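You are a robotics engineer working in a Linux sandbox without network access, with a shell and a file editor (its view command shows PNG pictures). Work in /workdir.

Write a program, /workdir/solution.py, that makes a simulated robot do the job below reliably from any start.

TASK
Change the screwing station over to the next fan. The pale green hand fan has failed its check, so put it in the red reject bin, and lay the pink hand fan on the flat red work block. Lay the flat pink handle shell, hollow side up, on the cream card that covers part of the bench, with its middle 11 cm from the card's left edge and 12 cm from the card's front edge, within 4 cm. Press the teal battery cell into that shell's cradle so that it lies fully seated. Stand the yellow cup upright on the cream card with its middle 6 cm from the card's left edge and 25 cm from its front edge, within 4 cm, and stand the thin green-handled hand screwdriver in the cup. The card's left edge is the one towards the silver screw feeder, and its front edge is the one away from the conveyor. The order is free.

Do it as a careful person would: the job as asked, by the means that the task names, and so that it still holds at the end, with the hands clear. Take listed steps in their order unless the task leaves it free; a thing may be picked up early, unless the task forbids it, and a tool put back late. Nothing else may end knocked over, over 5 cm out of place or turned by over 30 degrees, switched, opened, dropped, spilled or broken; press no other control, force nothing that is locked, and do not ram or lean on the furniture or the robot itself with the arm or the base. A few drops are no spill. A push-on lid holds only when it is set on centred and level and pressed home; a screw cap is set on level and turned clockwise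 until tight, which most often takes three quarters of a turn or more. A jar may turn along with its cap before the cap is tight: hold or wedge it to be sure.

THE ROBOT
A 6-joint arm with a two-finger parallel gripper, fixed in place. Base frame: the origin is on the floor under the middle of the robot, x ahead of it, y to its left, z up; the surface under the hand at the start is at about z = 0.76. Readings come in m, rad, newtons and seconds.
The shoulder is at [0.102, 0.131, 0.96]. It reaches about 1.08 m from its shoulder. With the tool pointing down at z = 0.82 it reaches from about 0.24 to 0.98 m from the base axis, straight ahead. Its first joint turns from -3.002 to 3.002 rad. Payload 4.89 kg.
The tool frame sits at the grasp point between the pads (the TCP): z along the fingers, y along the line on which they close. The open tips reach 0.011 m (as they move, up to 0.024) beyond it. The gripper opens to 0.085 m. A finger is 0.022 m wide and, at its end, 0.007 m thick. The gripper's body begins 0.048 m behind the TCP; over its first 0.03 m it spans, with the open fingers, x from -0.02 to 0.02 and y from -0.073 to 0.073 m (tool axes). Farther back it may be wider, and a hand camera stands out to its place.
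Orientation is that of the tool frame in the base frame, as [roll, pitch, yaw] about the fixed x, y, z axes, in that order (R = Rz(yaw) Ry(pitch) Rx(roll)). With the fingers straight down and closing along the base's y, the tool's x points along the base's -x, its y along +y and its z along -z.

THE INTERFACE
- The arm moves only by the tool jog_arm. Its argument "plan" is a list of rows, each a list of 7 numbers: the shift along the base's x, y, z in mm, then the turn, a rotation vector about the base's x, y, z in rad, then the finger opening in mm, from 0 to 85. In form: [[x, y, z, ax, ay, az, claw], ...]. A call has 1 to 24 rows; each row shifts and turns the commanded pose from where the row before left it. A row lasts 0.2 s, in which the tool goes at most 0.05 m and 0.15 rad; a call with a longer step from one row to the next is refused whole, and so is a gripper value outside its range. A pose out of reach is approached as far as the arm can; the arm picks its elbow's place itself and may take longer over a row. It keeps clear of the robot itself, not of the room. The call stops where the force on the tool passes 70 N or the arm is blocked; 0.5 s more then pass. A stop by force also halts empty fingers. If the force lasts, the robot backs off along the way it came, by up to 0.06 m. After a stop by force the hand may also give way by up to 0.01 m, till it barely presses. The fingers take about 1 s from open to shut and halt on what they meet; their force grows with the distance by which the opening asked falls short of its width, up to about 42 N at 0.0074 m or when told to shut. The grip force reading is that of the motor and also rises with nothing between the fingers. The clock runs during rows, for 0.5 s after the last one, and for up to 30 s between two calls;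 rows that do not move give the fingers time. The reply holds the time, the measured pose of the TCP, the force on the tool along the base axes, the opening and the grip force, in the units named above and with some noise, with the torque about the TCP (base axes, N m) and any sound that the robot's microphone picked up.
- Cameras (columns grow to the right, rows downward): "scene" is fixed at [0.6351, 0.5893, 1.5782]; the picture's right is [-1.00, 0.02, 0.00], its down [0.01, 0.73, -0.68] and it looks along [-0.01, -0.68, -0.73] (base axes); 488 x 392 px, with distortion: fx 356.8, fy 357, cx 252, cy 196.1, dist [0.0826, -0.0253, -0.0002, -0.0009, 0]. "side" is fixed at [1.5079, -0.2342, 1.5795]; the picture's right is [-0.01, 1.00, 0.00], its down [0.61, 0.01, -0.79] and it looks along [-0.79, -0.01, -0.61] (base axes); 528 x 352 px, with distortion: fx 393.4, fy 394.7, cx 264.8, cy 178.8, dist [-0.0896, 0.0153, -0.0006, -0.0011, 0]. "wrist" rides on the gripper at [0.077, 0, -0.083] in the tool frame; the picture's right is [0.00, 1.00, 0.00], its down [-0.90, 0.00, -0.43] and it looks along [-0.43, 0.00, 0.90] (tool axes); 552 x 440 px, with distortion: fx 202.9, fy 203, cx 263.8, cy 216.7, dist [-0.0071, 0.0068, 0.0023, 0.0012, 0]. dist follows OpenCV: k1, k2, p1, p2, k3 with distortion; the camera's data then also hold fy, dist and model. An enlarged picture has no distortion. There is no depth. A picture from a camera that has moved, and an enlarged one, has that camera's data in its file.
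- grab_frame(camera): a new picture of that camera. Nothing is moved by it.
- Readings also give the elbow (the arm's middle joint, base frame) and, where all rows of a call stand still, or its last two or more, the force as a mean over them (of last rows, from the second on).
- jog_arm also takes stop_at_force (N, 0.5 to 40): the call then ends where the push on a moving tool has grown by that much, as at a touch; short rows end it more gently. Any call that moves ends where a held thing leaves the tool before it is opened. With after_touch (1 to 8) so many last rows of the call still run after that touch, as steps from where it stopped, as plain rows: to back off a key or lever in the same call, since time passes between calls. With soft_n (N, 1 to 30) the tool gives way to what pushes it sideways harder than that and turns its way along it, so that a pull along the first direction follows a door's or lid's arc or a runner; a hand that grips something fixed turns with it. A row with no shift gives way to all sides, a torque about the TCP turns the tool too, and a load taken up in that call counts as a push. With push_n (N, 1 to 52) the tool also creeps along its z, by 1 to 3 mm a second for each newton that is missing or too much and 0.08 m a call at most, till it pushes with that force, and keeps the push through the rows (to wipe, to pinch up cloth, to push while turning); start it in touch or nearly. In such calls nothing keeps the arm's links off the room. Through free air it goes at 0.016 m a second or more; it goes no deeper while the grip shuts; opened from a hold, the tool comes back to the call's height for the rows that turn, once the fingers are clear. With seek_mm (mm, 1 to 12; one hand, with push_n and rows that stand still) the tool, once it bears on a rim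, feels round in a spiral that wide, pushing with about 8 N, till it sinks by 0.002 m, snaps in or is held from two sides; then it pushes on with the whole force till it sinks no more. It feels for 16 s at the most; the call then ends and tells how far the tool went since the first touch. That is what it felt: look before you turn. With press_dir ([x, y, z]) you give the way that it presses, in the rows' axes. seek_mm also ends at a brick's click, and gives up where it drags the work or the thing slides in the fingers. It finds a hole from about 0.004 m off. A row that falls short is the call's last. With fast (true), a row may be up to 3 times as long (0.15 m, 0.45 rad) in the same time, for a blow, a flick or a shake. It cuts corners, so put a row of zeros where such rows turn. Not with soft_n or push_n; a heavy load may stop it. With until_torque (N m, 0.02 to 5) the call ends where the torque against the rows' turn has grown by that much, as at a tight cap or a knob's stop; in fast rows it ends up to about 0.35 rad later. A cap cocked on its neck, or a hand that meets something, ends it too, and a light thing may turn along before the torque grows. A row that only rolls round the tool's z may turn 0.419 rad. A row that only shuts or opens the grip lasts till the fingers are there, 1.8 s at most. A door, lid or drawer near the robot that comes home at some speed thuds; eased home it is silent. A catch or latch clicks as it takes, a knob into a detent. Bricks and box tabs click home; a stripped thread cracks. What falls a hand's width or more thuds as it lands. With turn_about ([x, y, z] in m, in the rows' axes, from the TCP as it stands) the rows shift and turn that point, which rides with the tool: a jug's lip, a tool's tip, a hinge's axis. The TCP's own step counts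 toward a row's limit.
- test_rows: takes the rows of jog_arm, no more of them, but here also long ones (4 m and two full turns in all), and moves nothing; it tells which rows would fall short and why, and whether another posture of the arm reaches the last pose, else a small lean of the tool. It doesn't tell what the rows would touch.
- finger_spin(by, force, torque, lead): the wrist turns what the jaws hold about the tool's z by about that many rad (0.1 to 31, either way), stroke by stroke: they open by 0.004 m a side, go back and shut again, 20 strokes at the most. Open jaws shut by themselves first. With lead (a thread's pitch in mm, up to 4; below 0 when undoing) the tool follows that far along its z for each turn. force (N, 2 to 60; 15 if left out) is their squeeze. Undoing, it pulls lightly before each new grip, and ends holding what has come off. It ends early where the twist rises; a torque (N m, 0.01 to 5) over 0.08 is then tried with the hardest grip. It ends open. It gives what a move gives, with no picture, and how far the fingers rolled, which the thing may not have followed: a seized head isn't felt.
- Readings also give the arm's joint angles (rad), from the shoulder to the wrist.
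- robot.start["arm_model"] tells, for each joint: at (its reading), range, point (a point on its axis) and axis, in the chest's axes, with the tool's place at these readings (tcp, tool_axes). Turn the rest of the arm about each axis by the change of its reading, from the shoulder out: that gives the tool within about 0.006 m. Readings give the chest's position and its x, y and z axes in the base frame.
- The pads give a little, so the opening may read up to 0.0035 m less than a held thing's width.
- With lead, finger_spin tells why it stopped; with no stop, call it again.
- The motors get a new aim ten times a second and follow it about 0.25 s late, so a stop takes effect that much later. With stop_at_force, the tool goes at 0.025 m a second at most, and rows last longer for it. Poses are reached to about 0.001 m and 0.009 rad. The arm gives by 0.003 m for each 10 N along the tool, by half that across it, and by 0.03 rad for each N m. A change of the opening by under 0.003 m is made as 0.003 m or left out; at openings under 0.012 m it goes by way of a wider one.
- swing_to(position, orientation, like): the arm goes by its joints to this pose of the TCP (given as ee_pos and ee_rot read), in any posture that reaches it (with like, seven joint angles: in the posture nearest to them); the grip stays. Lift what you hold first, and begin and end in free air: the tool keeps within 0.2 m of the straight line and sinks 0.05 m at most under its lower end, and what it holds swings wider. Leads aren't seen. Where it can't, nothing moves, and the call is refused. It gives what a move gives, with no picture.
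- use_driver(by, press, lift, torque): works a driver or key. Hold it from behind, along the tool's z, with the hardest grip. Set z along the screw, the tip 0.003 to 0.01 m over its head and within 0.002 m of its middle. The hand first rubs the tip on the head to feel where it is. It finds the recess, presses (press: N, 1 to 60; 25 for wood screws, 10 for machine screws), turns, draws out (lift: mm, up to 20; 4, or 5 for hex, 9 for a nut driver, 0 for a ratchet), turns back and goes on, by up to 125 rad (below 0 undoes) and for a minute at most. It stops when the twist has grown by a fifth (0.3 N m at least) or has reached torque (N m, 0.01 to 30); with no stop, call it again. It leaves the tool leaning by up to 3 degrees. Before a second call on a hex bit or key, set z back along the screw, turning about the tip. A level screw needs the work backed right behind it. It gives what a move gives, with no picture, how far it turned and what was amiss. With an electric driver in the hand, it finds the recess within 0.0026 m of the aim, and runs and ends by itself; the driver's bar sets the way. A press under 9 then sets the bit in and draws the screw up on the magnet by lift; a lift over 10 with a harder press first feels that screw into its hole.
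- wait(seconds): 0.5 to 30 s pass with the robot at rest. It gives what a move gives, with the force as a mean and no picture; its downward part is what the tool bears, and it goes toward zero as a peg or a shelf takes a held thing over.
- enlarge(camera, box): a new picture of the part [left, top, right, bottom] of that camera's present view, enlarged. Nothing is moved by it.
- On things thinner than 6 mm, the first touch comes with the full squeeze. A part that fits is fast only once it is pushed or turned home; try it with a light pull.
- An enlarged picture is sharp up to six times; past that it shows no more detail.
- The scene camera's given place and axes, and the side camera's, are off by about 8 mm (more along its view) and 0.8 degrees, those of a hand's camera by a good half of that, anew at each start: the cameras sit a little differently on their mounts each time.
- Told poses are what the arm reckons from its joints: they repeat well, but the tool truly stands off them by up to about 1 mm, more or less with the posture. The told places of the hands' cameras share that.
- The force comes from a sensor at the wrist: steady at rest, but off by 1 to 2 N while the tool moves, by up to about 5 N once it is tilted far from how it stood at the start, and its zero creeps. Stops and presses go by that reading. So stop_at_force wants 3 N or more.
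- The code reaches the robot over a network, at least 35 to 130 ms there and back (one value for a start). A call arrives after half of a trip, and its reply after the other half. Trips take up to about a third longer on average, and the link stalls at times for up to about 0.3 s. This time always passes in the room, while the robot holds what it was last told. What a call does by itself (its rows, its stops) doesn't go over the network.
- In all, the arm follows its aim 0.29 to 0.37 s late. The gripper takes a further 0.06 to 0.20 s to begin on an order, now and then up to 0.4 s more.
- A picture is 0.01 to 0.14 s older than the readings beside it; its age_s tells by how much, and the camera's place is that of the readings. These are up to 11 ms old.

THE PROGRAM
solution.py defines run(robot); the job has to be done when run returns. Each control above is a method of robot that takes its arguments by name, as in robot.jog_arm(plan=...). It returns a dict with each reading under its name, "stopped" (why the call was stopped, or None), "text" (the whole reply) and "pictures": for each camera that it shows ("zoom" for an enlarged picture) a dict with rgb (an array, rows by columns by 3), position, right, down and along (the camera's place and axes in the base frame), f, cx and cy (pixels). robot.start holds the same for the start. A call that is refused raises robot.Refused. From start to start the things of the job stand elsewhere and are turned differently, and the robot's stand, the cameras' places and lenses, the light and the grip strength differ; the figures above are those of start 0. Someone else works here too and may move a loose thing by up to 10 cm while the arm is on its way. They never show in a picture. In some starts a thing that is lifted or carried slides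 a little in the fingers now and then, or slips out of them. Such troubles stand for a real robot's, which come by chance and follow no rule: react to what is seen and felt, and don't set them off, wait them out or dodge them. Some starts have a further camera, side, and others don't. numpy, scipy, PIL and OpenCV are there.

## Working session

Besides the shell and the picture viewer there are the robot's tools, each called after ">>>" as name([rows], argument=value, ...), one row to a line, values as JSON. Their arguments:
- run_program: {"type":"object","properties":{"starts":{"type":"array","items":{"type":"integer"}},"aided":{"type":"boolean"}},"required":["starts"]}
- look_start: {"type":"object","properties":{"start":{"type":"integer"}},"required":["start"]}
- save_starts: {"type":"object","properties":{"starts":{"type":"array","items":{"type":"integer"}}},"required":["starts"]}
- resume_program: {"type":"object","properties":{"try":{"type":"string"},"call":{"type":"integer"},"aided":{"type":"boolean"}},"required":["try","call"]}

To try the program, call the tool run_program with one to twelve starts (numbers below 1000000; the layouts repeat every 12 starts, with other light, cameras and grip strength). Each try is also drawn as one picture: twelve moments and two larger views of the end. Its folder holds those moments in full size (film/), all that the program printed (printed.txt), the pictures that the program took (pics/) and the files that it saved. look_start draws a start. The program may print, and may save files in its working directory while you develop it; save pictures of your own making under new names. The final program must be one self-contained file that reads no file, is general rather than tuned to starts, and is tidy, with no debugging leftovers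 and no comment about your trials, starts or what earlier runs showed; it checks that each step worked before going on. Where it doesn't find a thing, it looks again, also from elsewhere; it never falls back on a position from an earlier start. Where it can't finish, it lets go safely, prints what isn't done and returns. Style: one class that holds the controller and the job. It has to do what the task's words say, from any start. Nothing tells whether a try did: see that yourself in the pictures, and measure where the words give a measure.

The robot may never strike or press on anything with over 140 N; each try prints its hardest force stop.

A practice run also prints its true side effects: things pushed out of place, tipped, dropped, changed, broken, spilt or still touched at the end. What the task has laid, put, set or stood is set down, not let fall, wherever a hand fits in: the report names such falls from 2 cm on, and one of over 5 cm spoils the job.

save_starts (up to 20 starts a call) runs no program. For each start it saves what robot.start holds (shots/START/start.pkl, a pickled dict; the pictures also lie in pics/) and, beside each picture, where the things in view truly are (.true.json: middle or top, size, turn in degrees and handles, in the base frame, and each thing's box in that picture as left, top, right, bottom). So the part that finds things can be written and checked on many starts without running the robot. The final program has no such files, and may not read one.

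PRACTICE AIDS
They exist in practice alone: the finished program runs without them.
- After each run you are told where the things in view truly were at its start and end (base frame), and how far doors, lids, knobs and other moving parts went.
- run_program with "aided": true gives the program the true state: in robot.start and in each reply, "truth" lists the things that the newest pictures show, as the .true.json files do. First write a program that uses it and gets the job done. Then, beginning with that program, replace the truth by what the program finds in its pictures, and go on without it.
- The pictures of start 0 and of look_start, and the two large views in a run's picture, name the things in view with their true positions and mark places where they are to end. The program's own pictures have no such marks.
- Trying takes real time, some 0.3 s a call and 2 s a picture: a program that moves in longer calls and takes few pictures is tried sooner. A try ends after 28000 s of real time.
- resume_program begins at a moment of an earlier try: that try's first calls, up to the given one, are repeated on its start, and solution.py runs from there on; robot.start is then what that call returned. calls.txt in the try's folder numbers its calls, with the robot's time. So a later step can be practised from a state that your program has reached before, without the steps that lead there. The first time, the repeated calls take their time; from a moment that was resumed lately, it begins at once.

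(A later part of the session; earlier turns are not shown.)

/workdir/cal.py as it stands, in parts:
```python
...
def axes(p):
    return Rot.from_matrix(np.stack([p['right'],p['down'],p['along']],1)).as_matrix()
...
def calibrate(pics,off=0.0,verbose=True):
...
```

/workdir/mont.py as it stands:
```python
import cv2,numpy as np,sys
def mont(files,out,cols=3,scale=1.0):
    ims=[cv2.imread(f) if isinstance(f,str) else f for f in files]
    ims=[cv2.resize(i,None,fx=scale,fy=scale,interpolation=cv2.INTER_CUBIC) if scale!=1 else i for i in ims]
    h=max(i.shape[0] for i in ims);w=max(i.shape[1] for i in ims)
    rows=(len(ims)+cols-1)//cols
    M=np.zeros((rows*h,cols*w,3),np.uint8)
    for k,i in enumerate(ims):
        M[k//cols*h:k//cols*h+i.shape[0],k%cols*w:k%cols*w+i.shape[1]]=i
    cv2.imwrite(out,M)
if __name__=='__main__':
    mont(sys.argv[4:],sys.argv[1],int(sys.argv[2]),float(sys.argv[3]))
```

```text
truly, parts that move: fan head turns from 0 (shut) to 80 (open) degrees: 40 at the start, 0 to 40 on the way, 0 at the end; start lever turns from 0 (shut) to 6 (open) degrees: -0 at the start, -0 to -0 on the way, -0 at the end; feeder switch turns from -12 (shut) to 12 (open) degrees: 12 at the start, 12 to 12 on the way, 12 at the end; direction switch slides from 0 (shut) to 8 (open) mm: -0 at the start, -0 to -0 on the way, -0 at the end; rail brush turns from -30 (shut) to 30 (open) degrees: -0 at the start, -0 to -0 on the way, -0 at the end; driver bit turns from 0 (shut) to 360 (open) degrees: -0 at the start, -0 to -0 on the way, -0 at the end; fan button slides from 0 (shut) to 1 (open) mm: -0 at the start, -0 to -0 on the way, -0 at the end; fan impeller turns from 0 (shut) to 360 (open) degrees: -0 at the start, -0 to -0 on the way, 0 at the end
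MOVED trim strip (array([ 0.854, -0.206,  0.829]), -135.0) [1.158 0.051 0.761] -107.0 29.1 [0.9567, 0.1888, 0.9964]
MOVED trim strip (array([1.158, 0.051, 0.761]), -107.0) [ 0.854 -0.206  0.829] -135.0 33.1 [0.8463, -0.214, 1.01]
MOVED small screw (array([ 0.743, -0.187,  0.761]), -15.0) [ 0.917 -0.287  0.761] 70.0 38.9 [0.847, -0.2134, 0.8998]
MOVED small screw (array([ 0.917, -0.287,  0.761]), 70.0) [ 0.743 -0.187  0.761] -15.0 46.1 [0.6692, -0.0572, 0.9202]

start 31: the program ran to its end; ended at 71 s after 60 calls; force stops 0; side effects: none; picture: runs/006_start31/film.png
truly, at the start (base frame, m): finished hand fan middle [0.812, -0.178, 0.81], turned -135.0 degrees; reject bin top [0.922, 0.176, 0.764], turned 84.0 degrees; screwless hand fan middle [0.65, -0.449, 0.784], turned -57.0 degrees; red work block top [0.813, -0.177, 0.79], turned -135.0 degrees; handle shell middle [0.366, -0.383, 0.766], turned 36.0 degrees; cream card cover top [0.58, -0.551, 0.76], turned -135.0 degrees; battery cell middle [0.565, -0.159, 0.769], turned 43.0 degrees; handle shell top [0.354, -0.392, 0.762], turned 36.0 degrees; screw cup middle [0.636, -0.004, 0.81], turned -89.0 degrees; small screwdriver middle [0.645, -0.207, 0.764], turned -136.0 degrees; screw cup top [0.636, -0.004, 0.764], turned -89.0 degrees
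truly, at the end (base frame, m): finished hand fan middle [0.812, -0.178, 0.81], turned -135.0 degrees; reject bin top [0.922, 0.176, 0.764], turned 84.0 degrees; screwless hand fan middle [0.65, -0.449, 0.784], turned -57.0 degrees; red work block top [0.813, -0.177, 0.79], turned -135.0 degrees; handle shell middle [0.366, -0.383, 0.766], turned 36.0 degrees; cream card cover top [0.58, -0.551, 0.76], turned -135.0 degrees; battery cell middle [0.565, -0.159, 0.769], turned 43.0 degrees; handle shell top [0.354, -0.392, 0.762], turned 36.0 degrees; screw cup middle [0.636, -0.004, 0.81], turned -89.0 degrees; small screwdriver middle [0.645, -0.207, 0.764], turned -136.0 degrees; screw cup top [0.636, -0.004, 0.764], turned -89.0 degrees; fan head middle [0.671, -0.529, 0.789], turned to 40.0 degrees (shut 0.0, open 80.0); start lever middle [0.528, -0.382, 0.779], turned to -0.0 degrees (shut 0.0, open 6.0); electric screwdriver middle [0.506, -0.362, 0.779], turned -130.0 degrees; fan head middle [0.749, -0.24, 0.81], turned to 0.0 degrees (shut 0.0, open 80.0); small screw middle [0.874, -0.277, 0.761], turned 65.0 degrees
truly, parts that move: fan head turns from 0 (shut) to 80 (open) degrees: 40 at the start, 40 to 40 on the way, 40 at the end; start lever turns from 0 (shut) to 6 (open) degrees: -0 at the start, -0 to -0 on the way, -0 at the end; rail brush turns from -30 (shut) to 30 (open) degrees: -0 at the start, -0 to -0 on the way, -0 at the end; fan head turns from 0 (shut) to 80 (open) degrees: 0 at the start, 0 to 0 on the way, 0 at the end; fan head turns from 0 (shut) to 80 (open) degrees: 40 at the start, 0 to 40 on the way, 40 at the end; feeder switch turns from -12 (shut) to 12 (open) degrees: 12 at the start, 12 to 12 on the way, 12 at the end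; driver bit turns from 0 (shut) to 360 (open) degrees: -0 at the start, -0 to -0 on the way, -0 at the end; fan button slides from 0 (shut) to 1 (open) mm: -0 at the start, -0 to -0 on the way, -0 at the end
MOVED trim strip (array([ 0.819, -0.171,  0.829]), -135.0) [1.122 0.086 0.761] -107.0 22.6 [0.8622, 0.1828, 1.1077]
MOVED trim strip (array([1.122, 0.086, 0.761]), -107.0) [ 0.819 -0.171  0.829] -135.0 29.0 [0.8115, -0.1775, 1.0098]
MOVED small screw (array([ 0.707, -0.152,  0.761]), -15.0) [ 0.881 -0.251  0.761] 70.0 33.6 [0.8119, -0.1779, 0.9008]
MOVED small screw (array([ 0.881, -0.251,  0.761]), 70.0) [ 0.873 -0.267  0.761] 85.0 33.6 [0.8119, -0.1779, 0.9008]
MOVED small screw (array([ 0.873, -0.267,  0.761]), 85.0) [ 0.707 -0.152  0.761] -15.0 41.0 [0.6362, -0.004, 0.92]

start 32: the program ran to its end; ended at 68 s after 60 calls; force stops 0; side effects: none; picture: runs/006_start32/film.png
truly, at the start (base frame, m): finished hand fan middle [0.812, -0.178, 0.81], turned -135.0 degrees; reject bin top [0.892, 0.271, 0.764], turned -11.0 degrees; screwless hand fan middle [0.65, -0.449, 0.784], turned -57.0 degrees; red work block top [0.813, -0.177, 0.79], turned -135.0 degrees; handle shell middle [0.474, -0.176, 0.766], turned 103.0 degrees; cream card cover top [0.58, -0.551, 0.76], turned -135.0 degrees; battery cell middle [0.565, -0.159, 0.769], turned 43.0 degrees; handle shell top [0.477, -0.191, 0.762], turned 103.0 degrees; screw cup middle [0.679, -0.03, 0.81], turned 156.0 degrees; small screwdriver middle [0.645, -0.207, 0.764], turned -136.0 degrees; electric screwdriver middle [0.506, -0.362, 0.779], turned -130.0 degrees; driver bit middle [0.596, -0.257, 0.777], turned to -0.0 degrees (shut 0.0, open 360.0); start lever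 middle [0.528, -0.382, 0.779], turned to -0.0 degrees (shut 0.0, open 6.0)
truly, at the end (base frame, m): finished hand fan middle [0.812, -0.178, 0.81], turned -135.0 degrees; reject bin top [0.892, 0.271, 0.764], turned -11.0 degrees; screwless hand fan middle [0.65, -0.449, 0.784], turned -57.0 degrees; red work block top [0.813, -0.177, 0.79], turned -135.0 degrees; handle shell middle [0.474, -0.176, 0.766], turned 103.0 degrees; cream card cover top [0.58, -0.551, 0.76], turned -135.0 degrees; battery cell middle [0.565, -0.159, 0.769], turned 43.0 degrees; handle shell top [0.477, -0.191, 0.762], turned 103.0 degrees; screw cup middle [0.679, -0.03, 0.81], turned 156.0 degrees; small screwdriver middle [0.645, -0.207, 0.764], turned -136.0 degrees; fan head middle [0.671, -0.529, 0.789], turned to 40.0 degrees (shut 0.0, open 80.0); start lever middle [0.528, -0.382, 0.779], turned to -0.0 degrees (shut 0.0, open 6.0); electric screwdriver middle [0.506, -0.362, 0.779], turned -130.0 degrees; driver bit middle [0.596, -0.257, 0.777], turned to -0.0 degrees (shut 0.0, open 360.0); fan head middle [0.749, -0.24, 0.81], turned to 0.0 degrees (shut 0.0, open 80.0); small screw middle [0.874, -0.277, 0.761], turned 65.0 degrees
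truly, parts that move: driver bit turns from 0 (shut) to 360 (open) degrees: -0 at the start, -0 to -0 on the way, -0 at the end; start lever turns from 0 (shut) to 6 (open) degrees: -0 at the start, -0 to -0 on the way, -0 at the end; fan head turns from 0 (shut) to 80 (open) degrees: 40 at the start, 40 to 40 on the way, 40 at the end; feeder switch turns from -12 (shut) to 12 (open) degrees: 12 at the start, 12 to 12 on the way, 12 at the end; rail brush turns from -30 (shut) to 30 (open) degrees: -0 at the start, -0 to -0 on the way, -0 at the end; fan head turns from 0 (shut) to 80 (open) degrees: 0 at the start, 0 to 0 on the way, 0 at the end; fan head turns from 0 (shut) to 80 (open) degrees: 0 at the start, 0 to 40 on the way, 0 at the end; fan button slides from 0 (shut) to 1 (open) mm: -0 at the start, -0 to -0 on the way, -0 at the end
MOVED trim strip (array([ 0.819, -0.171,  0.829]), -135.0) [1.122 0.086 0.761] -107.0 24.6 [0.8621, 0.1824, 1.1076]
MOVED trim strip (array([1.122, 0.086, 0.761]), -107.0) [1.221 0.193 0.761] 61.0 28.2 [0.8801, 0.2677, 1.0042]
MOVED trim strip (array([1.221, 0.193, 0.761]), 61.0) [ 0.819 -0.171  0.829] -135.0 32.4 [0.8117, -0.1774, 1.0103]
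MOVED small screw (array([ 0.707, -0.152,  0.761]), -15.0) [ 0.881 -0.251  0.761] 70.0 36.9 [0.812, -0.1778, 0.9004]
MOVED small screw (array([ 0.881, -0.251,  0.761]), 70.0) [ 0.707 -0.152  0.761] -15.0 42.6 [0.6797, -0.0301, 0.9203]

start 33: the program ran to its end; ended at 70 s after 60 calls; force stops 0; side effects: none; picture: runs/006_start33/film.png
truly, at the start (base frame, m): finished hand fan middle [0.812, -0.178, 0.81], turned -135.0 degrees; reject bin top [0.967, 0.178, 0.764], turned 70.0 degrees; screwless hand fan middle [0.65, -0.449, 0.784], turned -57.0 degrees; red work block top [0.813, -0.177, 0.79], turned -135.0 degrees; handle shell middle [0.442, -0.095, 0.766], turned 140.0 degrees; cream card cover top [0.58, -0.551, 0.76], turned -135.0 degrees; battery cell middle [0.565, -0.159, 0.769], turned 43.0 degrees; handle shell top [0.454, -0.105, 0.762], turned 140.0 degrees; screw cup middle [0.71, -0.048, 0.81], turned -60.0 degrees; small screwdriver middle [0.645, -0.207, 0.764], turned -136.0 degrees; screw cup top [0.71, -0.048, 0.764], turned -60.0 degrees
truly, at the end (base frame, m): finished hand fan middle [0.812, -0.178, 0.81], turned -135.0 degrees; reject bin top [0.967, 0.178, 0.764], turned 70.0 degrees; screwless hand fan middle [0.65, -0.449, 0.784], turned -57.0 degrees; red work block top [0.813, -0.177, 0.79], turned -135.0 degrees; handle shell middle [0.442, -0.095, 0.766], turned 140.0 degrees; cream card cover top [0.58, -0.551, 0.76], turned -135.0 degrees; battery cell middle [0.565, -0.159, 0.769], turned 43.0 degrees; handle shell top [0.454, -0.105, 0.762], turned 140.0 degrees; screw cup middle [0.71, -0.048, 0.81], turned -60.0 degrees; small screwdriver middle [0.645, -0.207, 0.764], turned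 -136.0 degrees; fan head middle [0.671, -0.529, 0.789], turned to 40.0 degrees (shut 0.0, open 80.0); start lever middle [0.528, -0.382, 0.779], turned to -0.0 degrees (shut 0.0, open 6.0); electric screwdriver middle [0.506, -0.362, 0.779], turned -130.0 degrees; fan head middle [0.749, -0.24, 0.81], turned to 0.0 degrees (shut 0.0, open 80.0); small screw middle [0.874, -0.277, 0.761], turned 65.0 degrees; screw feeder middle [0.93, -0.35, 0.836], turned -135.0 degrees
truly, parts that move: fan head turns from 0 (shut) to 80 (open) degrees: 40 at the start, 40 to 40 on the way, 40 at the end; start lever turns from 0 (shut) to 6 (open) degrees: -0 at the start, -0 to -0 on the way, -0 at the end; rail brush turns from -30 (shut) to 30 (open) degrees: -0 at the start, -0 to -0 on the way, -0 at the end; fan head turns from 0 (shut) to 80 (open) degrees: 0 at the start, 0 to 0 on the way, 0 at the end; feeder switch turns from -12 (shut) to 12 (open) degrees: 12 at the start, 12 to 12 on the way, 12 at the end; fan head turns from 0 (shut) to 80 (open) degrees: 0 at the start, 0 to 40 on the way, 0 at the end; driver bit turns from 0 (shut) to 360 (open) degrees: -0 at the start, -0 to -0 on the way, -0 at the end; fan button slides from 0 (shut) to 1 (open) mm: -0 at the start, -0 to -0 on the way, -0 at the end
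MOVED trim strip (array([ 0.819, -0.171,  0.829]), -135.0) [1.122 0.086 0.761] -107.0 25.2 [0.8621, 0.184, 1.109]
MOVED trim strip (array([1.122, 0.086, 0.761]), -107.0) [ 0.819 -0.171  0.829] -135.0 31.6 [0.8121, -0.1773, 1.0092]
MOVED small screw (array([ 0.707, -0.152,  0.761]), -15.0) [ 0.881 -0.251  0.761] 70.0 36.0 [0.8125, -0.1781, 0.9006]
MOVED small screw (array([ 0.881, -0.251,  0.761]), 70.0) [ 0.873 -0.267  0.761] 85.0 36.0 [0.8125, -0.1781, 0.9006]
MOVED small screw (array([ 0.873, -0.267,  0.761]), 85.0) [ 0.707 -0.152  0.761] -15.0 42.6 [0.7103, -0.0476, 0.9196]

start 34: the program ran to its end; ended at 72 s after 60 calls; force stops 0; side effects: none; picture: runs/006_start34/film.png
truly, at the start (base frame, m): finished hand fan middle [0.847, -0.284, 0.81], turned -135.0 degrees; reject bin top [1.015, 0.074, 0.764], turned -78.0 degrees; screwless hand fan middle [0.685, -0.555, 0.784], turned -57.0 degrees; red work block top [0.849, -0.283, 0.79], turned -135.0 degrees; handle shell middle [0.542, -0.318, 0.766], turned 73.0 degrees; cream card cover top [0.615, -0.657, 0.76], turned -135.0 degrees; battery cell middle [0.601, -0.265, 0.769], turned 43.0 degrees; handle shell top [0.538, -0.333, 0.762], turned 73.0 degrees; screw cup middle [0.711, -0.127, 0.81], turned 56.0 degrees; small screwdriver middle [0.68, -0.313, 0.764], turned -136.0 degrees; screw cup top [0.711, -0.127, 0.764], turned 56.0 degrees; electric screwdriver middle [0.542, -0.468, 0.779], turned -130.0 degrees; start lever middle [0.563, -0.488, 0.779], turned to -0.0 degrees (shut 0.0, open 6.0); driver bit middle [0.631, -0.363, 0.777], turned to -0.0 degrees (shut 0.0, open 360.0)
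truly, at the end (base frame, m): finished hand fan middle [0.847, -0.284, 0.81], turned -135.0 degrees; reject bin top [1.015, 0.074, 0.764], turned -78.0 degrees; screwless hand fan middle [0.685, -0.555, 0.784], turned -57.0 degrees; red work block top [0.849, -0.283, 0.79], turned -135.0 degrees; handle shell middle [0.542, -0.318, 0.766], turned 73.0 degrees; cream card cover top [0.615, -0.657, 0.76], turned -135.0 degrees; battery cell middle [0.601, -0.265, 0.769], turned 43.0 degrees; handle shell top [0.538, -0.333, 0.762], turned 73.0 degrees; screw cup middle [0.711, -0.127, 0.81], turned 56.0 degrees; small screwdriver middle [0.68, -0.313, 0.764], turned -136.0 degrees; screw cup top [0.711, -0.127, 0.764], turned 56.0 degrees; fan head middle [0.706, -0.635, 0.789], turned to 40.0 degrees (shut 0.0, open 80.0); start lever middle [0.563, -0.488, 0.779], turned to -0.0 degrees (shut 0.0, open 6.0); electric screwdriver middle [0.542, -0.468, 0.779], turned -130.0 degrees; fan head middle [0.784, -0.347, 0.81], turned to 0.0 degrees (shut 0.0, open 80.0); small screw middle [0.909, -0.383, 0.761], turned 65.0 degrees
truly, parts that move: start lever turns from 0 (shut) to 6 (open) degrees: -0 at the start, -0 to -0 on the way, -0 at the end; driver bit turns from 0 (shut) to 360 (open) degrees: -0 at the start, -0 to -0 on the way, -0 at the end; fan impeller turns from 0 (shut) to 360 (open) degrees: -0 at the start, -0 to -0 on the way, 0 at the end; fan head turns from 0 (shut) to 80 (open) degrees: 40 at the start, 0 to 40 on the way, 0 at the end; feeder switch turns from -12 (shut) to 12 (open) degrees: 12 at the start, 12 to 12 on the way, 12 at the end; fan button slides from 0 (shut) to 1 (open) mm: -0 at the start, -0 to -0 on the way, -0 at the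 end; rail brush turns from -30 (shut) to 30 (open) degrees: -0 at the start, -0 to -0 on the way, -0 at the end; fan head turns from 0 (shut) to 80 (open) degrees: 40 at the start, 40 to 40 on the way, 40 at the end
MOVED trim strip (array([ 0.854, -0.277,  0.829]), -135.0) [ 1.158 -0.02   0.761] -107.0 24.5 [0.8967, 0.0828, 1.1077]
MOVED trim strip (array([ 1.158, -0.02 ,  0.761]), -107.0) [ 0.854 -0.277  0.829] -135.0 31.6 [0.8468, -0.2828, 1.0095]
MOVED small screw (array([ 0.743, -0.258,  0.761]), -15.0) [ 0.917 -0.357  0.761] 70.0 37.4 [0.8469, -0.2843, 0.9001]
MOVED small screw (array([ 0.917, -0.357,  0.761]), 70.0) [ 0.743 -0.258  0.761] -15.0 56.7 [0.6797, -0.3123, 0.8541]

start 35: the program ran to its end; ended at 70 s after 60 calls; force stops 0; side effects: none; picture: runs/006_start35/film.png
truly, at the start (base frame, m): finished hand fan middle [0.882, -0.178, 0.81], turned -135.0 degrees; reject bin top [1.001, 0.152, 0.764], turned 137.0 degrees; screwless hand fan middle [0.721, -0.449, 0.784], turned -57.0 degrees; red work block top [0.884, -0.177, 0.79], turned -135.0 degrees; handle shell middle [0.551, -0.061, 0.766], turned 94.0 degrees; cream card cover top [0.651, -0.551, 0.76], turned -135.0 degrees; battery cell middle [0.636, -0.159, 0.769], turned 43.0 degrees; handle shell top [0.552, -0.076, 0.762], turned 94.0 degrees; screw cup middle [0.745, -0.035, 0.81], turned -1.0 degrees; small screwdriver middle [0.716, -0.207, 0.764], turned -136.0 degrees; screw cup top [0.745, -0.035, 0.764], turned -1.0 degrees
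truly, at the end (base frame, m): finished hand fan middle [0.882, -0.178, 0.81], turned -135.0 degrees; reject bin top [1.001, 0.152, 0.764], turned 137.0 degrees; screwless hand fan middle [0.721, -0.449, 0.784], turned -57.0 degrees; red work block top [0.884, -0.177, 0.79], turned -135.0 degrees; handle shell middle [0.551, -0.061, 0.766], turned 94.0 degrees; cream card cover top [0.651, -0.551, 0.76], turned -135.0 degrees; battery cell middle [0.636, -0.159, 0.769], turned 43.0 degrees; handle shell top [0.552, -0.076, 0.762], turned 94.0 degrees; screw cup middle [0.745, -0.035, 0.81], turned -1.0 degrees; small screwdriver middle [0.716, -0.207, 0.764], turned -136.0 degrees; screw cup top [0.745, -0.035, 0.764], turned -1.0 degrees; fan head middle [0.742, -0.529, 0.789], turned to 40.0 degrees (shut 0.0, open 80.0); start lever middle [0.599, -0.382, 0.779], turned to -0.0 degrees (shut 0.0, open 6.0); electric screwdriver middle [0.577, -0.362, 0.779], turned -130.0 degrees; driver bit middle [0.666, -0.257, 0.777], turned to -0.0 degrees (shut 0.0, open 360.0); fan head middle [0.82, -0.24, 0.81], turned to 0.0 degrees (shut 0.0, open 80.0)
truly, parts that move: fan head turns from 0 (shut) to 80 (open) degrees: 40 at the start, 0 to 40 on the way, 0 at the end; start lever turns from 0 (shut) to 6 (open) degrees: -0 at the start, -0 to -0 on the way, -0 at the end; feeder switch turns from -12 (shut) to 12 (open) degrees: 12 at the start, 12 to 12 on the way, 12 at the end; direction switch slides from 0 (shut) to 8 (open) mm: -0 at the start, -0 to -0 on the way, -0 at the end; rail brush turns from -30 (shut) to 30 (open) degrees: -0 at the start, -0 to -0 on the way, -0 at the end; driver bit turns from 0 (shut) to 360 (open) degrees: -0 at the start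, -0 to -0 on the way, -0 at the end; fan button slides from 0 (shut) to 1 (open) mm: -0 at the start, -0 to -0 on the way, -0 at the end; fan impeller turns from 0 (shut) to 360 (open) degrees: -0 at the start, -0 to -0 on the way, 0 at the end
MOVED trim strip (array([ 0.889, -0.171,  0.829]), -135.0) [1.193 0.086 0.761] -107.0 29.3 [0.952, 0.1444, 0.9997]
MOVED trim strip (array([1.193, 0.086, 0.761]), -107.0) [ 0.889 -0.171  0.829] -135.0 32.8 [0.8825, -0.1783, 1.0093]
MOVED small screw (array([ 0.778, -0.152,  0.761]), -15.0) [ 0.952 -0.251  0.761] 70.0 37.4 [0.8817, -0.178, 0.9006]
MOVED small screw (array([ 0.952, -0.251,  0.761]), 70.0) [ 0.778 -0.152  0.761] -15.0 42.6 [0.7449, -0.0353, 0.9202]
```

```bash
cd /workdir; cat > vmulti.py <<'E'
import pickle,sys,cv2,re,glob
from mont import mont
ims=[]
for d in sorted(glob.glob(sys.argv[1])):
  for n,o,s in pickle.load(open(d+'/log.pkl','rb')):
    if re.fullmatch(sys.argv[2],n):
        im=list(o['pictures'].values())[0]['rgb'][...,::-1].copy()
        cv2.putText(im,d.split('start')[1]+n,(5,25),0,1,(0,255,255),2); ims.append(im)
mont(ims,'v/a.png',int(sys.argv[3]),float(sys.argv[4]))
E
python3 vmulti.py 'runs/006*' 'cardw|midw|fing' 6 0.55
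```

```text
(no output)
```

View /workdir/v/a.png

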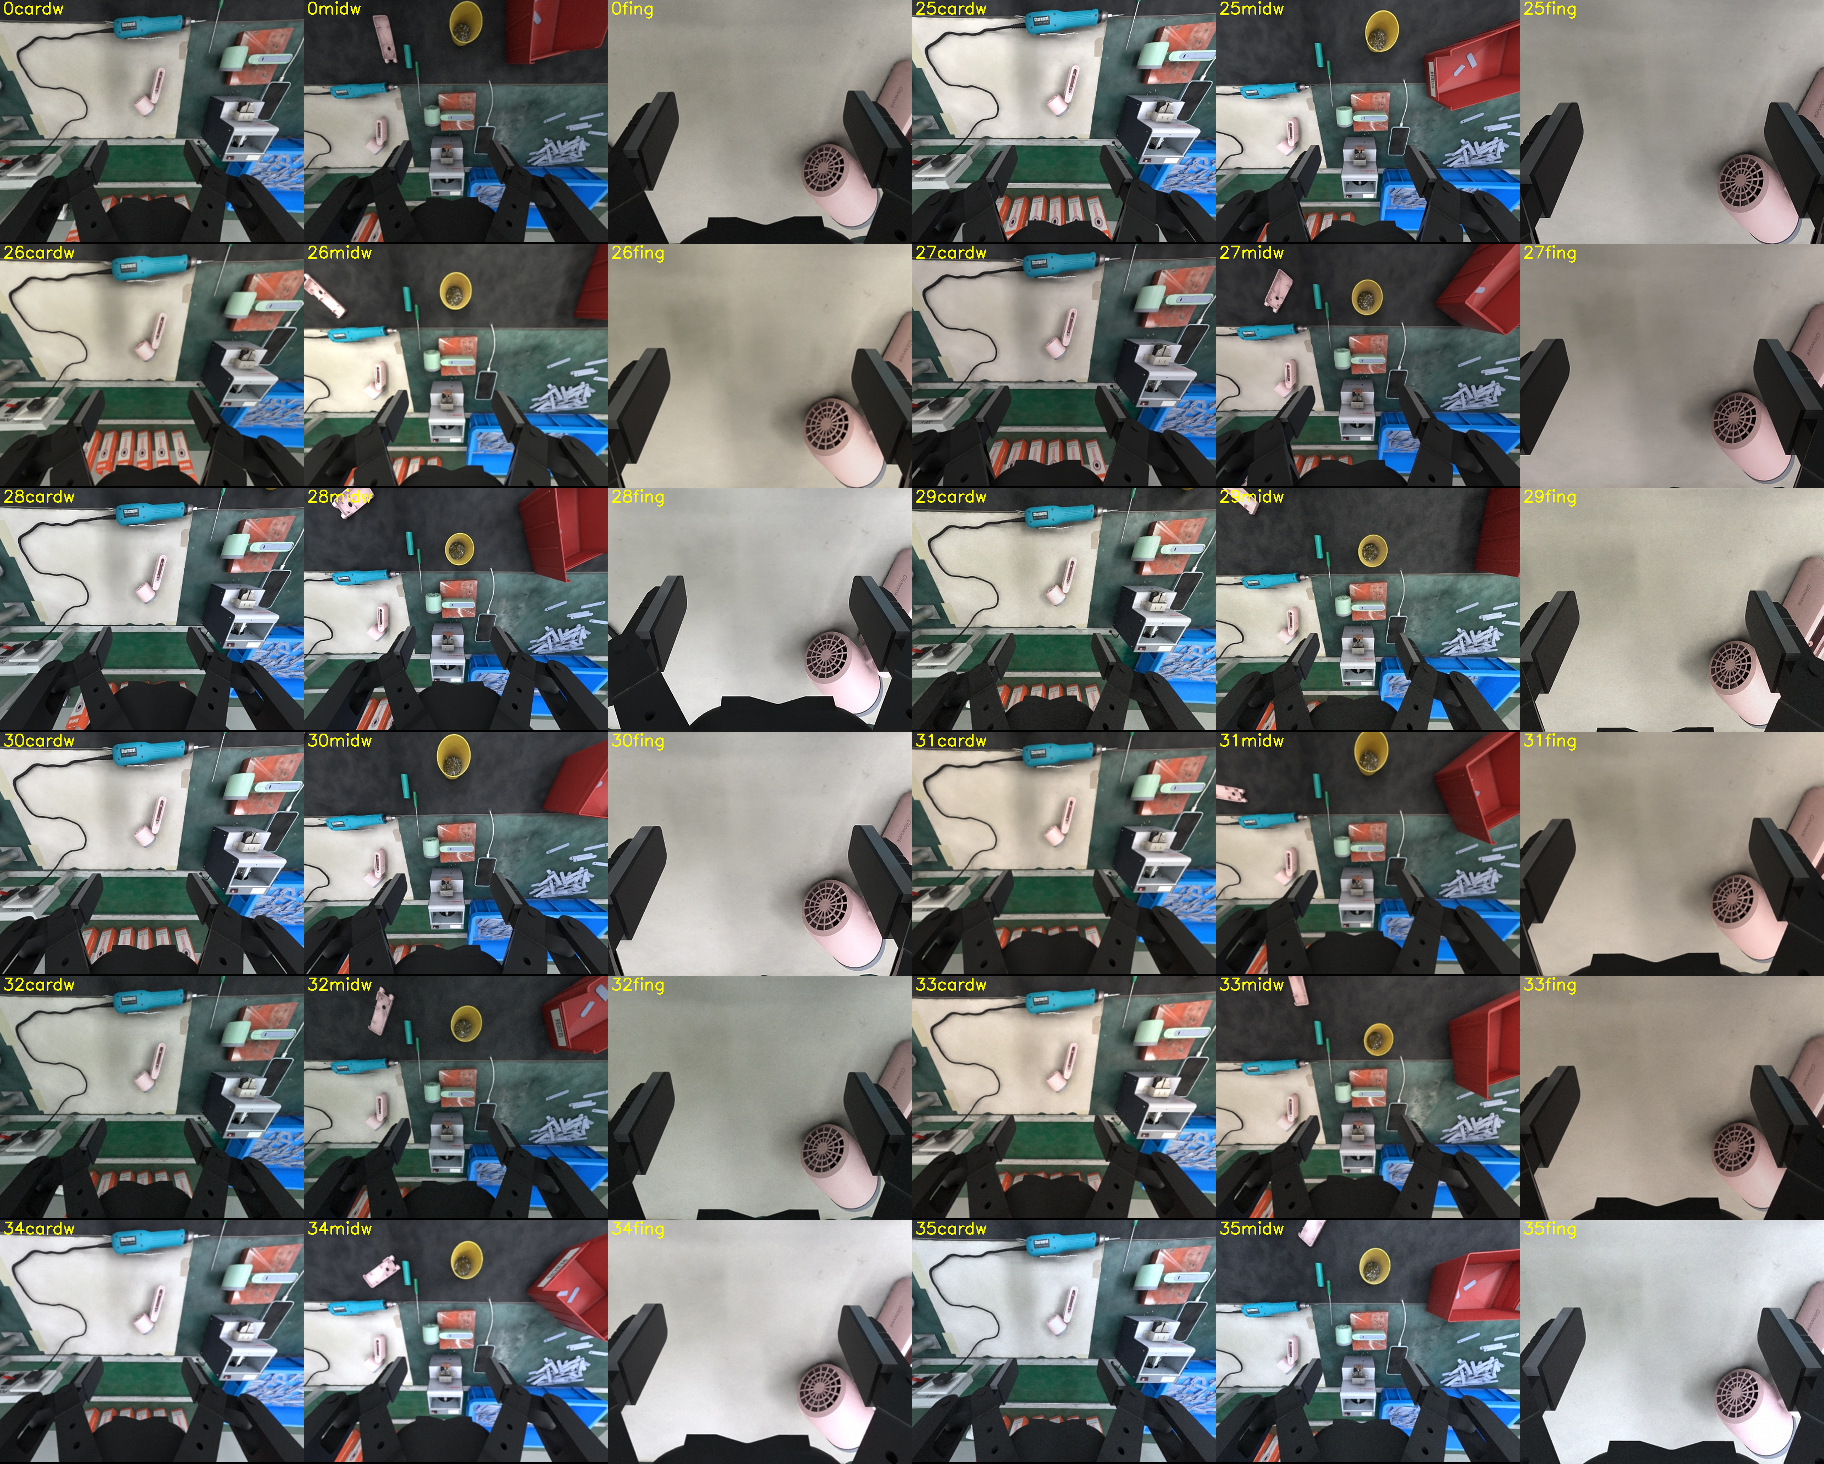

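```bash
cd /workdir
cat > ref.py <<'E'
from cal import *
import glob
out={}
for d in sorted(glob.glob('runs/006*')):
    L=pickle.load(open(d+'/log.pkl','rb'))
    M=[]
    S=[]
    for n,o,s in L:
        p=o['pictures'].get('wrist',o['pictures'].get('zoom'))
        if p is None: continue
        R=Rot.from_euler('xyz',s['ee_rot']).as_matrix()
        M.append(np.r_[R.T@(p['position']-s['ee_pos']),Rot.from_matrix(R.T@axes(p)).as_rotvec()]); S.append(p)
    M=np.array(M)*1000
    print(d,M[0].round(1),M[1:].mean(0).round(1),M[1:].std(0).round(1))
    out[d]=(M[1:].mean(0)/1000,calibrate(S[1:],0.0),calibrate(S[1:],0.5,False))
pickle.dump(out,open('ref.pkl','wb'))
E
python3 ref.py | cut -c1-200
```

```text
runs/006_start0 [ 7.7300e+01 -1.0000e-01 -8.2400e+01 -3.4730e+02 -3.4650e+02  1.5421e+03] [ 7.7200e+01 -5.0000e-01 -8.2300e+01 -3.4790e+02 -3.4750e+02  1.5416e+03] [0.2 0.2 0.1 1.  0.9 0.5]
16 obs 770 inl 372 med 0.0022 m [ -2.24   0.18 -10.31  -0.56   9.66   5.94] sd [0.12 0.94 1.89 0.41 0.33 0.33] z [0.7602 0.7686 0.7869]
runs/006_start25 [ 7.7600e+01 -7.0000e-01 -8.1900e+01 -3.5020e+02 -3.4750e+02  1.5414e+03] [ 7.720e+01 -5.000e-01 -8.200e+01 -3.497e+02 -3.480e+02  1.542e+03] [0.4 0.5 0.2 0.8 0.9 0.5]
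16 obs 414 inl 253 med 0.0012 m [-0.7  -7.25 10.95 -6.35 -4.91  3.18] sd [0.18 1.01 2.01 0.61 0.48 0.42] z [0.7525 0.7582 0.782 ]
runs/006_start26 [ 7.7500e+01  6.0000e-01 -8.2100e+01 -3.4750e+02 -3.4780e+02  1.5428e+03] [  77.4   -0.   -82.2 -348.4 -347.8 1542.4] [0.3 0.4 0.2 1.3 0.8 0.6]
16 obs 551 inl 299 med 0.0016 m [-1.64 -3.05  1.39  2.03  3.57 -3.33] sd [0.16 0.56 1.2  0.51 0.47 0.31] z [0.7608 0.764  0.784 ]
runs/006_start27 [ 7.7300e+01 -4.0000e-01 -8.2200e+01 -3.4930e+02 -3.4660e+02  1.5424e+03] [ 7.6700e+01 -5.0000e-01 -8.2200e+01 -3.4680e+02 -3.4730e+02  1.5422e+03] [0.3 0.2 0.2 1.1 1.1 0.6]
16 obs 457 inl 271 med 0.0015 m [ 4.04 -3.24 11.   -7.66  1.03 -2.14] sd [0.17 1.31 2.73 0.62 0.53 0.39] z [0.7545 0.7617 0.7826]
runs/006_start28 [ 7.7200e+01 -6.0000e-01 -8.2100e+01 -3.4950e+02 -3.4830e+02  1.5439e+03] [ 7.6900e+01 -6.0000e-01 -8.2100e+01 -3.4820e+02 -3.4940e+02  1.5427e+03] [0.4 0.3 0.2 0.7 0.9 0.7]
16 obs 492 inl 303 med 0.001 m [-5.79 -0.31 -8.64 -2.89  6.79 -2.36] sd [0.16 0.5  1.06 0.53 0.43 0.29] z [0.7594 0.7659 0.7883]
runs/006_start29 [ 7.650e+01 -4.000e-01 -8.200e+01 -3.483e+02 -3.495e+02  1.542e+03] [ 7.6500e+01 -6.0000e-01 -8.1900e+01 -3.4960e+02 -3.4940e+02  1.5415e+03] [0.5 0.3 0.2 0.8 0.7 0.7]
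16 obs 443 inl 257 med 0.0014 m [ 4.11 -5.21 -6.92  4.54  3.    0.1 ] sd [0.17 0.94 1.88 0.71 0.47 0.41] z [0.7577 0.7639 0.7845]
runs/006_start30 [ 7.6400e+01  2.0000e-01 -8.2100e+01 -3.4730e+02 -3.5100e+02  1.5417e+03] [ 7.6500e+01  3.0000e-01 -8.2200e+01 -3.4920e+02 -3.4980e+02  1.5413e+03] [0.2 0.3 0.1 1.  0.7 0.6]
16 obs 396 inl 246 med 0.0013 m [ 0.61 -0.14  6.94 -2.32  2.09  6.56] sd [0.18 0.88 1.7  0.51 0.49 0.46] z [0.7582 0.7628 0.7864]
runs/006_start31 [ 7.7200e+01  5.0000e-01 -8.2100e+01 -3.4890e+02 -3.5120e+02  1.5405e+03] [ 7.7500e+01  2.0000e-01 -8.2100e+01 -3.5030e+02 -3.5070e+02  1.5414e+03] [0.3 0.3 0.1 1.5 0.9 0.8]
16 obs 631 inl 392 med 0.0011 m [ 3.31  2.44 -0.96 -0.67  7.74  5.14] sd [0.13 1.09 2.26 0.48 0.34 0.25] z [0.759  0.7621 0.7887]
runs/006_start32 [ 7.7600e+01 -2.0000e-01 -8.2100e+01 -3.4880e+02 -3.4850e+02  1.5424e+03] [ 7.7300e+01 -4.0000e-01 -8.2100e+01 -3.4990e+02 -3.4890e+02  1.5415e+03] [0.2 0.4 0.1 0.9 0.6 0.6]
16 obs 683 inl 337 med 0.0021 m [ 0.56 -5.71  3.58 -1.08 -2.77  0.83] sd [0.14 1.55 3.18 0.48 0.38 0.34] z [0.7505 0.7561 0.7669]
runs/006_start33 [ 7.6700e+01  3.0000e-01 -8.2500e+01 -3.4860e+02 -3.4790e+02  1.5426e+03] [ 7.7200e+01  5.0000e-01 -8.2300e+01 -3.4900e+02 -3.4800e+02  1.5417e+03] [0.3 0.2 0.1 0.7 0.6 0.6]
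16 obs 654 inl 358 med 0.0016 m [ 4.39 -0.47  1.11  5.76 -8.94  5.67] sd [0.14 1.26 2.58 0.56 0.4  0.36] z [0.7515 0.7586 0.781 ]
runs/006_start34 [ 7.6900e+01  3.0000e-01 -8.2100e+01 -3.4990e+02 -3.4900e+02  1.5404e+03] [ 7.7100e+01  4.0000e-01 -8.2300e+01 -3.4970e+02 -3.4850e+02  1.5414e+03] [0.3 0.3 0.2 0.6 1.  0.8]
16 obs 758 inl 422 med 0.0015 m [ 2.17  1.64 -0.9  -4.57  4.44 -6.49] sd [0.1  0.88 1.85 0.36 0.31 0.28] z [0.757  0.7624 0.7716]
runs/006_start35 [ 7.5900e+01 -4.0000e-01 -8.1900e+01 -3.4950e+02 -3.5020e+02  1.5396e+03] [ 7.6400e+01  1.0000e-01 -8.2100e+01 -3.4960e+02 -3.4960e+02  1.5409e+03] [0.2 0.4 0.1 0.8 0.8 0.4]
16 obs 678 inl 363 med 0.0016 m [-0.31  3.96 -3.79  6.8  -1.42 -0.25] sd [0.13 0.6  1.21 0.51 0.38 0.35] z [0.7616 0.7679 0.7917]
```

```bash
cd /workdir; cat > p1.py <<'E'
"""Change the screwing station over to the next fan.

Every thing is a few convex solids and a colour. It is found by fitting the
outline of those solids to the wrist camera's pictures, and the same solids
serve to choose grips and paths that keep clear of everything else.
Poses are 4 x 4 matrices, lengths are in m and angles in degrees.
"""
from functools import lru_cache
from itertools import product
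from types import SimpleNamespace

import cv2
import numpy as np
from numpy.linalg import inv, norm
from scipy import ndimage
from scipy.spatial import ConvexHull, cKDTree
from scipy.spatial.transform import Rotation

X, Y, Z = np.eye(3)


# ---------------------------------------------------------------- geometry

def shift(offset):
    pose = np.eye(4)
    pose[:3, 3] = offset
    return pose


def turn(vector):
    """The rotation about a vector, by as many degrees as it is long."""
    pose = np.eye(4)
    pose[:3, :3] = cv2.Rodrigues(np.radians(np.array(vector, float)))[0]
    return pose


def about(point, vector):
    return shift(point) @ turn(vector) @ shift(-point)


def apply(pose, points):
    return np.asarray(points) @ pose[:3, :3].T + pose[:3, 3]


def unit(vectors):
    return vectors / (norm(vectors, axis=-1, keepdims=True) + 1e-12)


def heading(vector):
    return np.degrees(np.arctan2(vector[1], vector[0]))


def angle_between(a, b):
    return np.degrees(np.arccos(np.clip(unit(a) @ unit(b), -1, 1)))


def box(x, y, z):
    return np.array(list(product(x, y, z)), float)


def rounded(axis, levels, centres=((0, 0, 0),), sides=16):
    """The corners of a solid made of circles: (place along the axis, radius) at each centre."""
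    angles = np.linspace(0, 2 * np.pi, sides, endpoint=False)[:, None]
    ring = np.cos(angles) * np.roll(axis, 1) + np.sin(angles) * np.roll(axis, 2)
    return np.vstack([centre + place * axis + radius * ring
                      for centre in np.array(centres, float) for place, radius in levels])

E
cat > p2.py <<'E'

# ---------------------------------------------------------------- pictures

def project(view, points):
    local = apply(view.inverse, points)
    return view.centre + view.f * local[..., :2] / np.maximum(local[..., 2:], 0.004)


def on_plane(view, pixels, height):
    """Where the rays through these pixels meet a level plane."""
    flat = (np.asarray(pixels, float) - view.centre) / view.f
    rays = np.c_[flat, np.ones(len(flat))] @ view.pose[:3, :3].T
    eye = view.pose[:3, 3]
    return eye + rays * ((height - eye[2]) / np.minimum(rays[:, 2:], -0.05))


def posed(view, pose):
    """The same picture, taken to be seen from this camera pose."""
    return SimpleNamespace(**{**vars(view), "pose": pose, "inverse": inv(pose)})


def make_view(picture):
    """A picture without distortion, with its camera's stated pose."""
    rgb = np.ascontiguousarray(picture["rgb"], np.uint8)
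    f, cx, cy = picture["f"], picture["cx"], picture["cy"]
    if picture.get("dist") is not None:
        lens = np.array([[f, 0, cx], [0, picture.get("fy", f), cy], [0, 0, 1]])
        plain = np.array([[f, 0, cx], [0, f, cy], [0, 0, 1]])
        rgb = cv2.undistort(rgb, lens, np.array(picture["dist"], float), None, plain)
    pose = shift(picture["position"])
    axes = np.column_stack([picture["right"], picture["down"], picture["along"]])
    pose[:3, :3] = Rotation.from_matrix(axes).as_matrix()
    view = SimpleNamespace(rgb=rgb, f=f, centre=np.array([cx, cy]) - 0.5,
                           hidden=np.zeros(rgb.shape[:2], bool))
    return posed(view, pose)


def silhouette(view, solids):
    canvas = np.zeros(view.hidden.shape, np.uint8)
    for solid in solids:
        if apply(view.inverse, solid)[:, 2].max() > 0.02:
            corners = np.clip(project(view, solid), -8000, 8000)
            cv2.fillConvexPoly(canvas, cv2.convexHull(np.int32(corners * 4)), 1, shift=2)
    return canvas > 0


def grow(mask, pixels):
    size = 2 * int(round(pixels)) + 1
    disc = cv2.getStructuringElement(cv2.MORPH_ELLIPSE, (size, size))
    return cv2.dilate(np.uint8(mask), disc) > 0


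def sample(image, pixels, outside):
    return ndimage.map_coordinates(image, [pixels[..., 1], pixels[..., 0]], order=0, cval=outside)


def mask_edges(mask, hidden):
    """The visible edge points of a mask and their outward normals."""
    rows, columns = np.nonzero(mask & grow(~mask, 1) & ~grow(hidden, 2))
    soft = cv2.GaussianBlur(np.float32(mask), (0, 0), 1.5)
    slopes = [cv2.Sobel(soft, -1, 1, 0)[rows, columns], cv2.Sobel(soft, -1, 0, 1)[rows, columns]]
    normals = -unit(np.column_stack(slopes))
    return np.c_[columns, rows] + 0.5 * normals, normals


def outline(view, solids, hidden):
    """Points on the solids' visible outline: two corners, the share between them, the normal."""
    pixels = project(view, np.vstack(solids))
    bounds = np.cumsum([0] + [len(solid) for solid in solids])
    rings = [a + cv2.convexHull(np.float32(pixels[a:b]), returnPoints=False).ravel()
             for a, b in zip(bounds, bounds[1:])]
    first, second = np.concatenate(rings), np.concatenate([np.roll(r, -1) for r in rings])
    sides = pixels[second] - pixels[first]
    normals = unit(sides[:, ::-1] * [1, -1])
    walked = np.r_[0, np.cumsum(norm(sides, axis=1))]
    steps = np.interp(np.linspace(0, walked[-1], 400, endpoint=False), walked, range(len(walked)))
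    side, share = np.int64(steps), (steps % 1)[:, None]
    points = pixels[first[side]] + share * sides[side]
    beyond = points @ normals.T - (normals * pixels[first]).sum(1)
    starts = np.cumsum([0] + [len(ring) for ring in rings[:-1]])
    covered = np.maximum.reduceat(beyond, starts, axis=1).min(1) < -0.3
    keep = ~covered & (sample(np.uint8(hidden), points, 1) == 0)
    return first[side[keep]], second[side[keep]], share[keep], normals[side[keep]]


def fit_outline(view, edges, hidden, build, guess, spread, rounds=12):
    """Adjust build's parameters until its outline lies on the edges; spread is how far each may be off."""
    places, normals = edges
    guess, spread = np.array(guess, float), np.array(spread, float)
    values = guess.copy()
    tree = cKDTree(np.c_[places, 25 * normals])
    for tolerance in np.geomspace(25, 1, rounds):
        first, second, share, facing = outline(view, build(values), hidden)
        if len(first) < 10:
            break
        trials = [values, *(values + np.diag(spread / 500))]
        corners = project(view, np.array([np.vstack(build(trial)) for trial in trials]))
        points = corners[:, first] * (1 - share) + corners[:, second] * share
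        gap, nearest = tree.query(np.c_[points[0], 25 * facing])
        errors = ((points - places[nearest]) * facing).sum(2)
        weights = 1 / (1 + (errors[0] / tolerance) ** 2) / (1 + (gap / (6 + 3 * tolerance)) ** 4)
        slopes = (errors[1:] - errors[0]) * 500
        stiffness = 10 * tolerance ** 2
        values -= spread * np.linalg.solve(
            (slopes * weights) @ slopes.T + stiffness * np.eye(len(values)),
            (slopes * weights) @ errors[0] + stiffness * (values - guess) / spread)
    return values

E
cat > fing.py <<'E'
exec(open('p1.py').read()+open('p2.py').read())
import pickle,glob
from mont import mont
ref=pickle.load(open('ref.pkl','rb'))
MOUNT=shift([.077,0,-.0821])@turn(np.degrees([-.349,-.349,1.5416]))
def pads(g,tip=.011,r=.004,th=.0065,w=.011):
    return [rounded(Y,[(s*g/2,r),(s*(g/2+th),r)],box([-w+r,w-r],[0],[tip-r,tip-.0335])) for s in(-1,1)]
def draw(im,view,solids,col=(0,255,255)):
    a,b,t,n=outline(view,solids,np.zeros_like(view.hidden)); P=project(view,np.vstack(solids)); q=P[a]*(1-t)+P[b]*t
    for p in q: cv2.circle(im,tuple(np.int32(p*8)),5,col,-1,cv2.LINE_AA,3)
if __name__=='__main__':
  ims=[]
  for d in sorted(ref):
    L={n:(o,s) for n,o,s in pickle.load(open(d+'/log.pkl','rb'))}
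    v=make_view(L['fing'][0]['pictures']['zoom']); g=L['fing'][1]['grip_width']
    m=ref[d][2]
    if d.endswith('t0'): m=np.array([-2.19,-1.46,-7.28,1.23,7.65,5.37])/1000
    v=posed(v,np.eye(4)); gray=cv2.GaussianBlur(v.rgb.mean(2),(0,0),.7); dark=gray<.58*np.median(gray)
    cam=lambda x: MOUNT@shift(x[:3])@turn(x[3:])
    build=lambda x:[apply(inv(cam(x)),p) for p in pads(g)]
    x0=np.r_[m[:3],np.degrees(m[3:])]
    x=fit_outline(v,mask_edges(dark,v.hidden),v.hidden,build,x0,[.005]*3+[.03]*3,20)
    print(d,g,np.round(x0[:3]*1000,1),np.round((x-x0)[:3]*1000,1),np.round(np.radians(x-x0)[3:]*1000,1))
    im=np.uint8(255*(v.rgb[...,::-1]/255)**.6).copy(); draw(im,v,build(x)); ims.append(im[130:])
  mont(ims[:6],'v/a.png',3)
E
python3 fing.py
```

```text
runs/006_start0 0.0853 [-2.2 -1.5 -7.3] [0.2 0.2 0.4] [-0. -0. -0.]
runs/006_start25 0.0853 [-0.7 -6.1  8.8] [ 0.1  1.6 -3.8] [-0.  0.  0.]
runs/006_start26 0.0853 [-1.6 -2.4  0.5] [ 0.2 -2.   4.5] [ 0. -0. -0.]
runs/006_start27 0.0851 [ 4.2 -2.5 10.1] [-0.1  1.8 -2.8] [ 0. -0. -0.]
runs/006_start28 0.0852 [-5.7  0.3 -9.4] [-0.2 -0.2  1. ] [ 0. -0.  0.]
runs/006_start29 0.0851 [ 4.2 -4.3 -8. ] [-0.3 -1.3  2.5] [0. 0. 0.]
runs/006_start30 0.0851 [0.7 0.5 5.9] [ 0.  -0.5 -0.2] [-0.  0. -0.]
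runs/006_start31 0.0853 [ 3.3  2.4 -0.7] [ 0.1 -0.2  0.4] [0. 0. 0.]
runs/006_start32 0.0851 [ 0.7 -5.   2.7] [-0.3  2.3 -5.7] [-0.  0.  0.]
runs/006_start33 0.0852 [4.4 0.2 0.4] [-0.1  1.  -2.8] [-0.  0.  0.]
runs/006_start34 0.0853 [ 2.3  2.5 -2.2] [ 0.2 -0.1  0.2] [-0. -0. -0.]
runs/006_start35 0.0851 [-0.2  4.4 -4.2] [ 0.1 -2.1  3.1] [ 0. -0. -0.]
```

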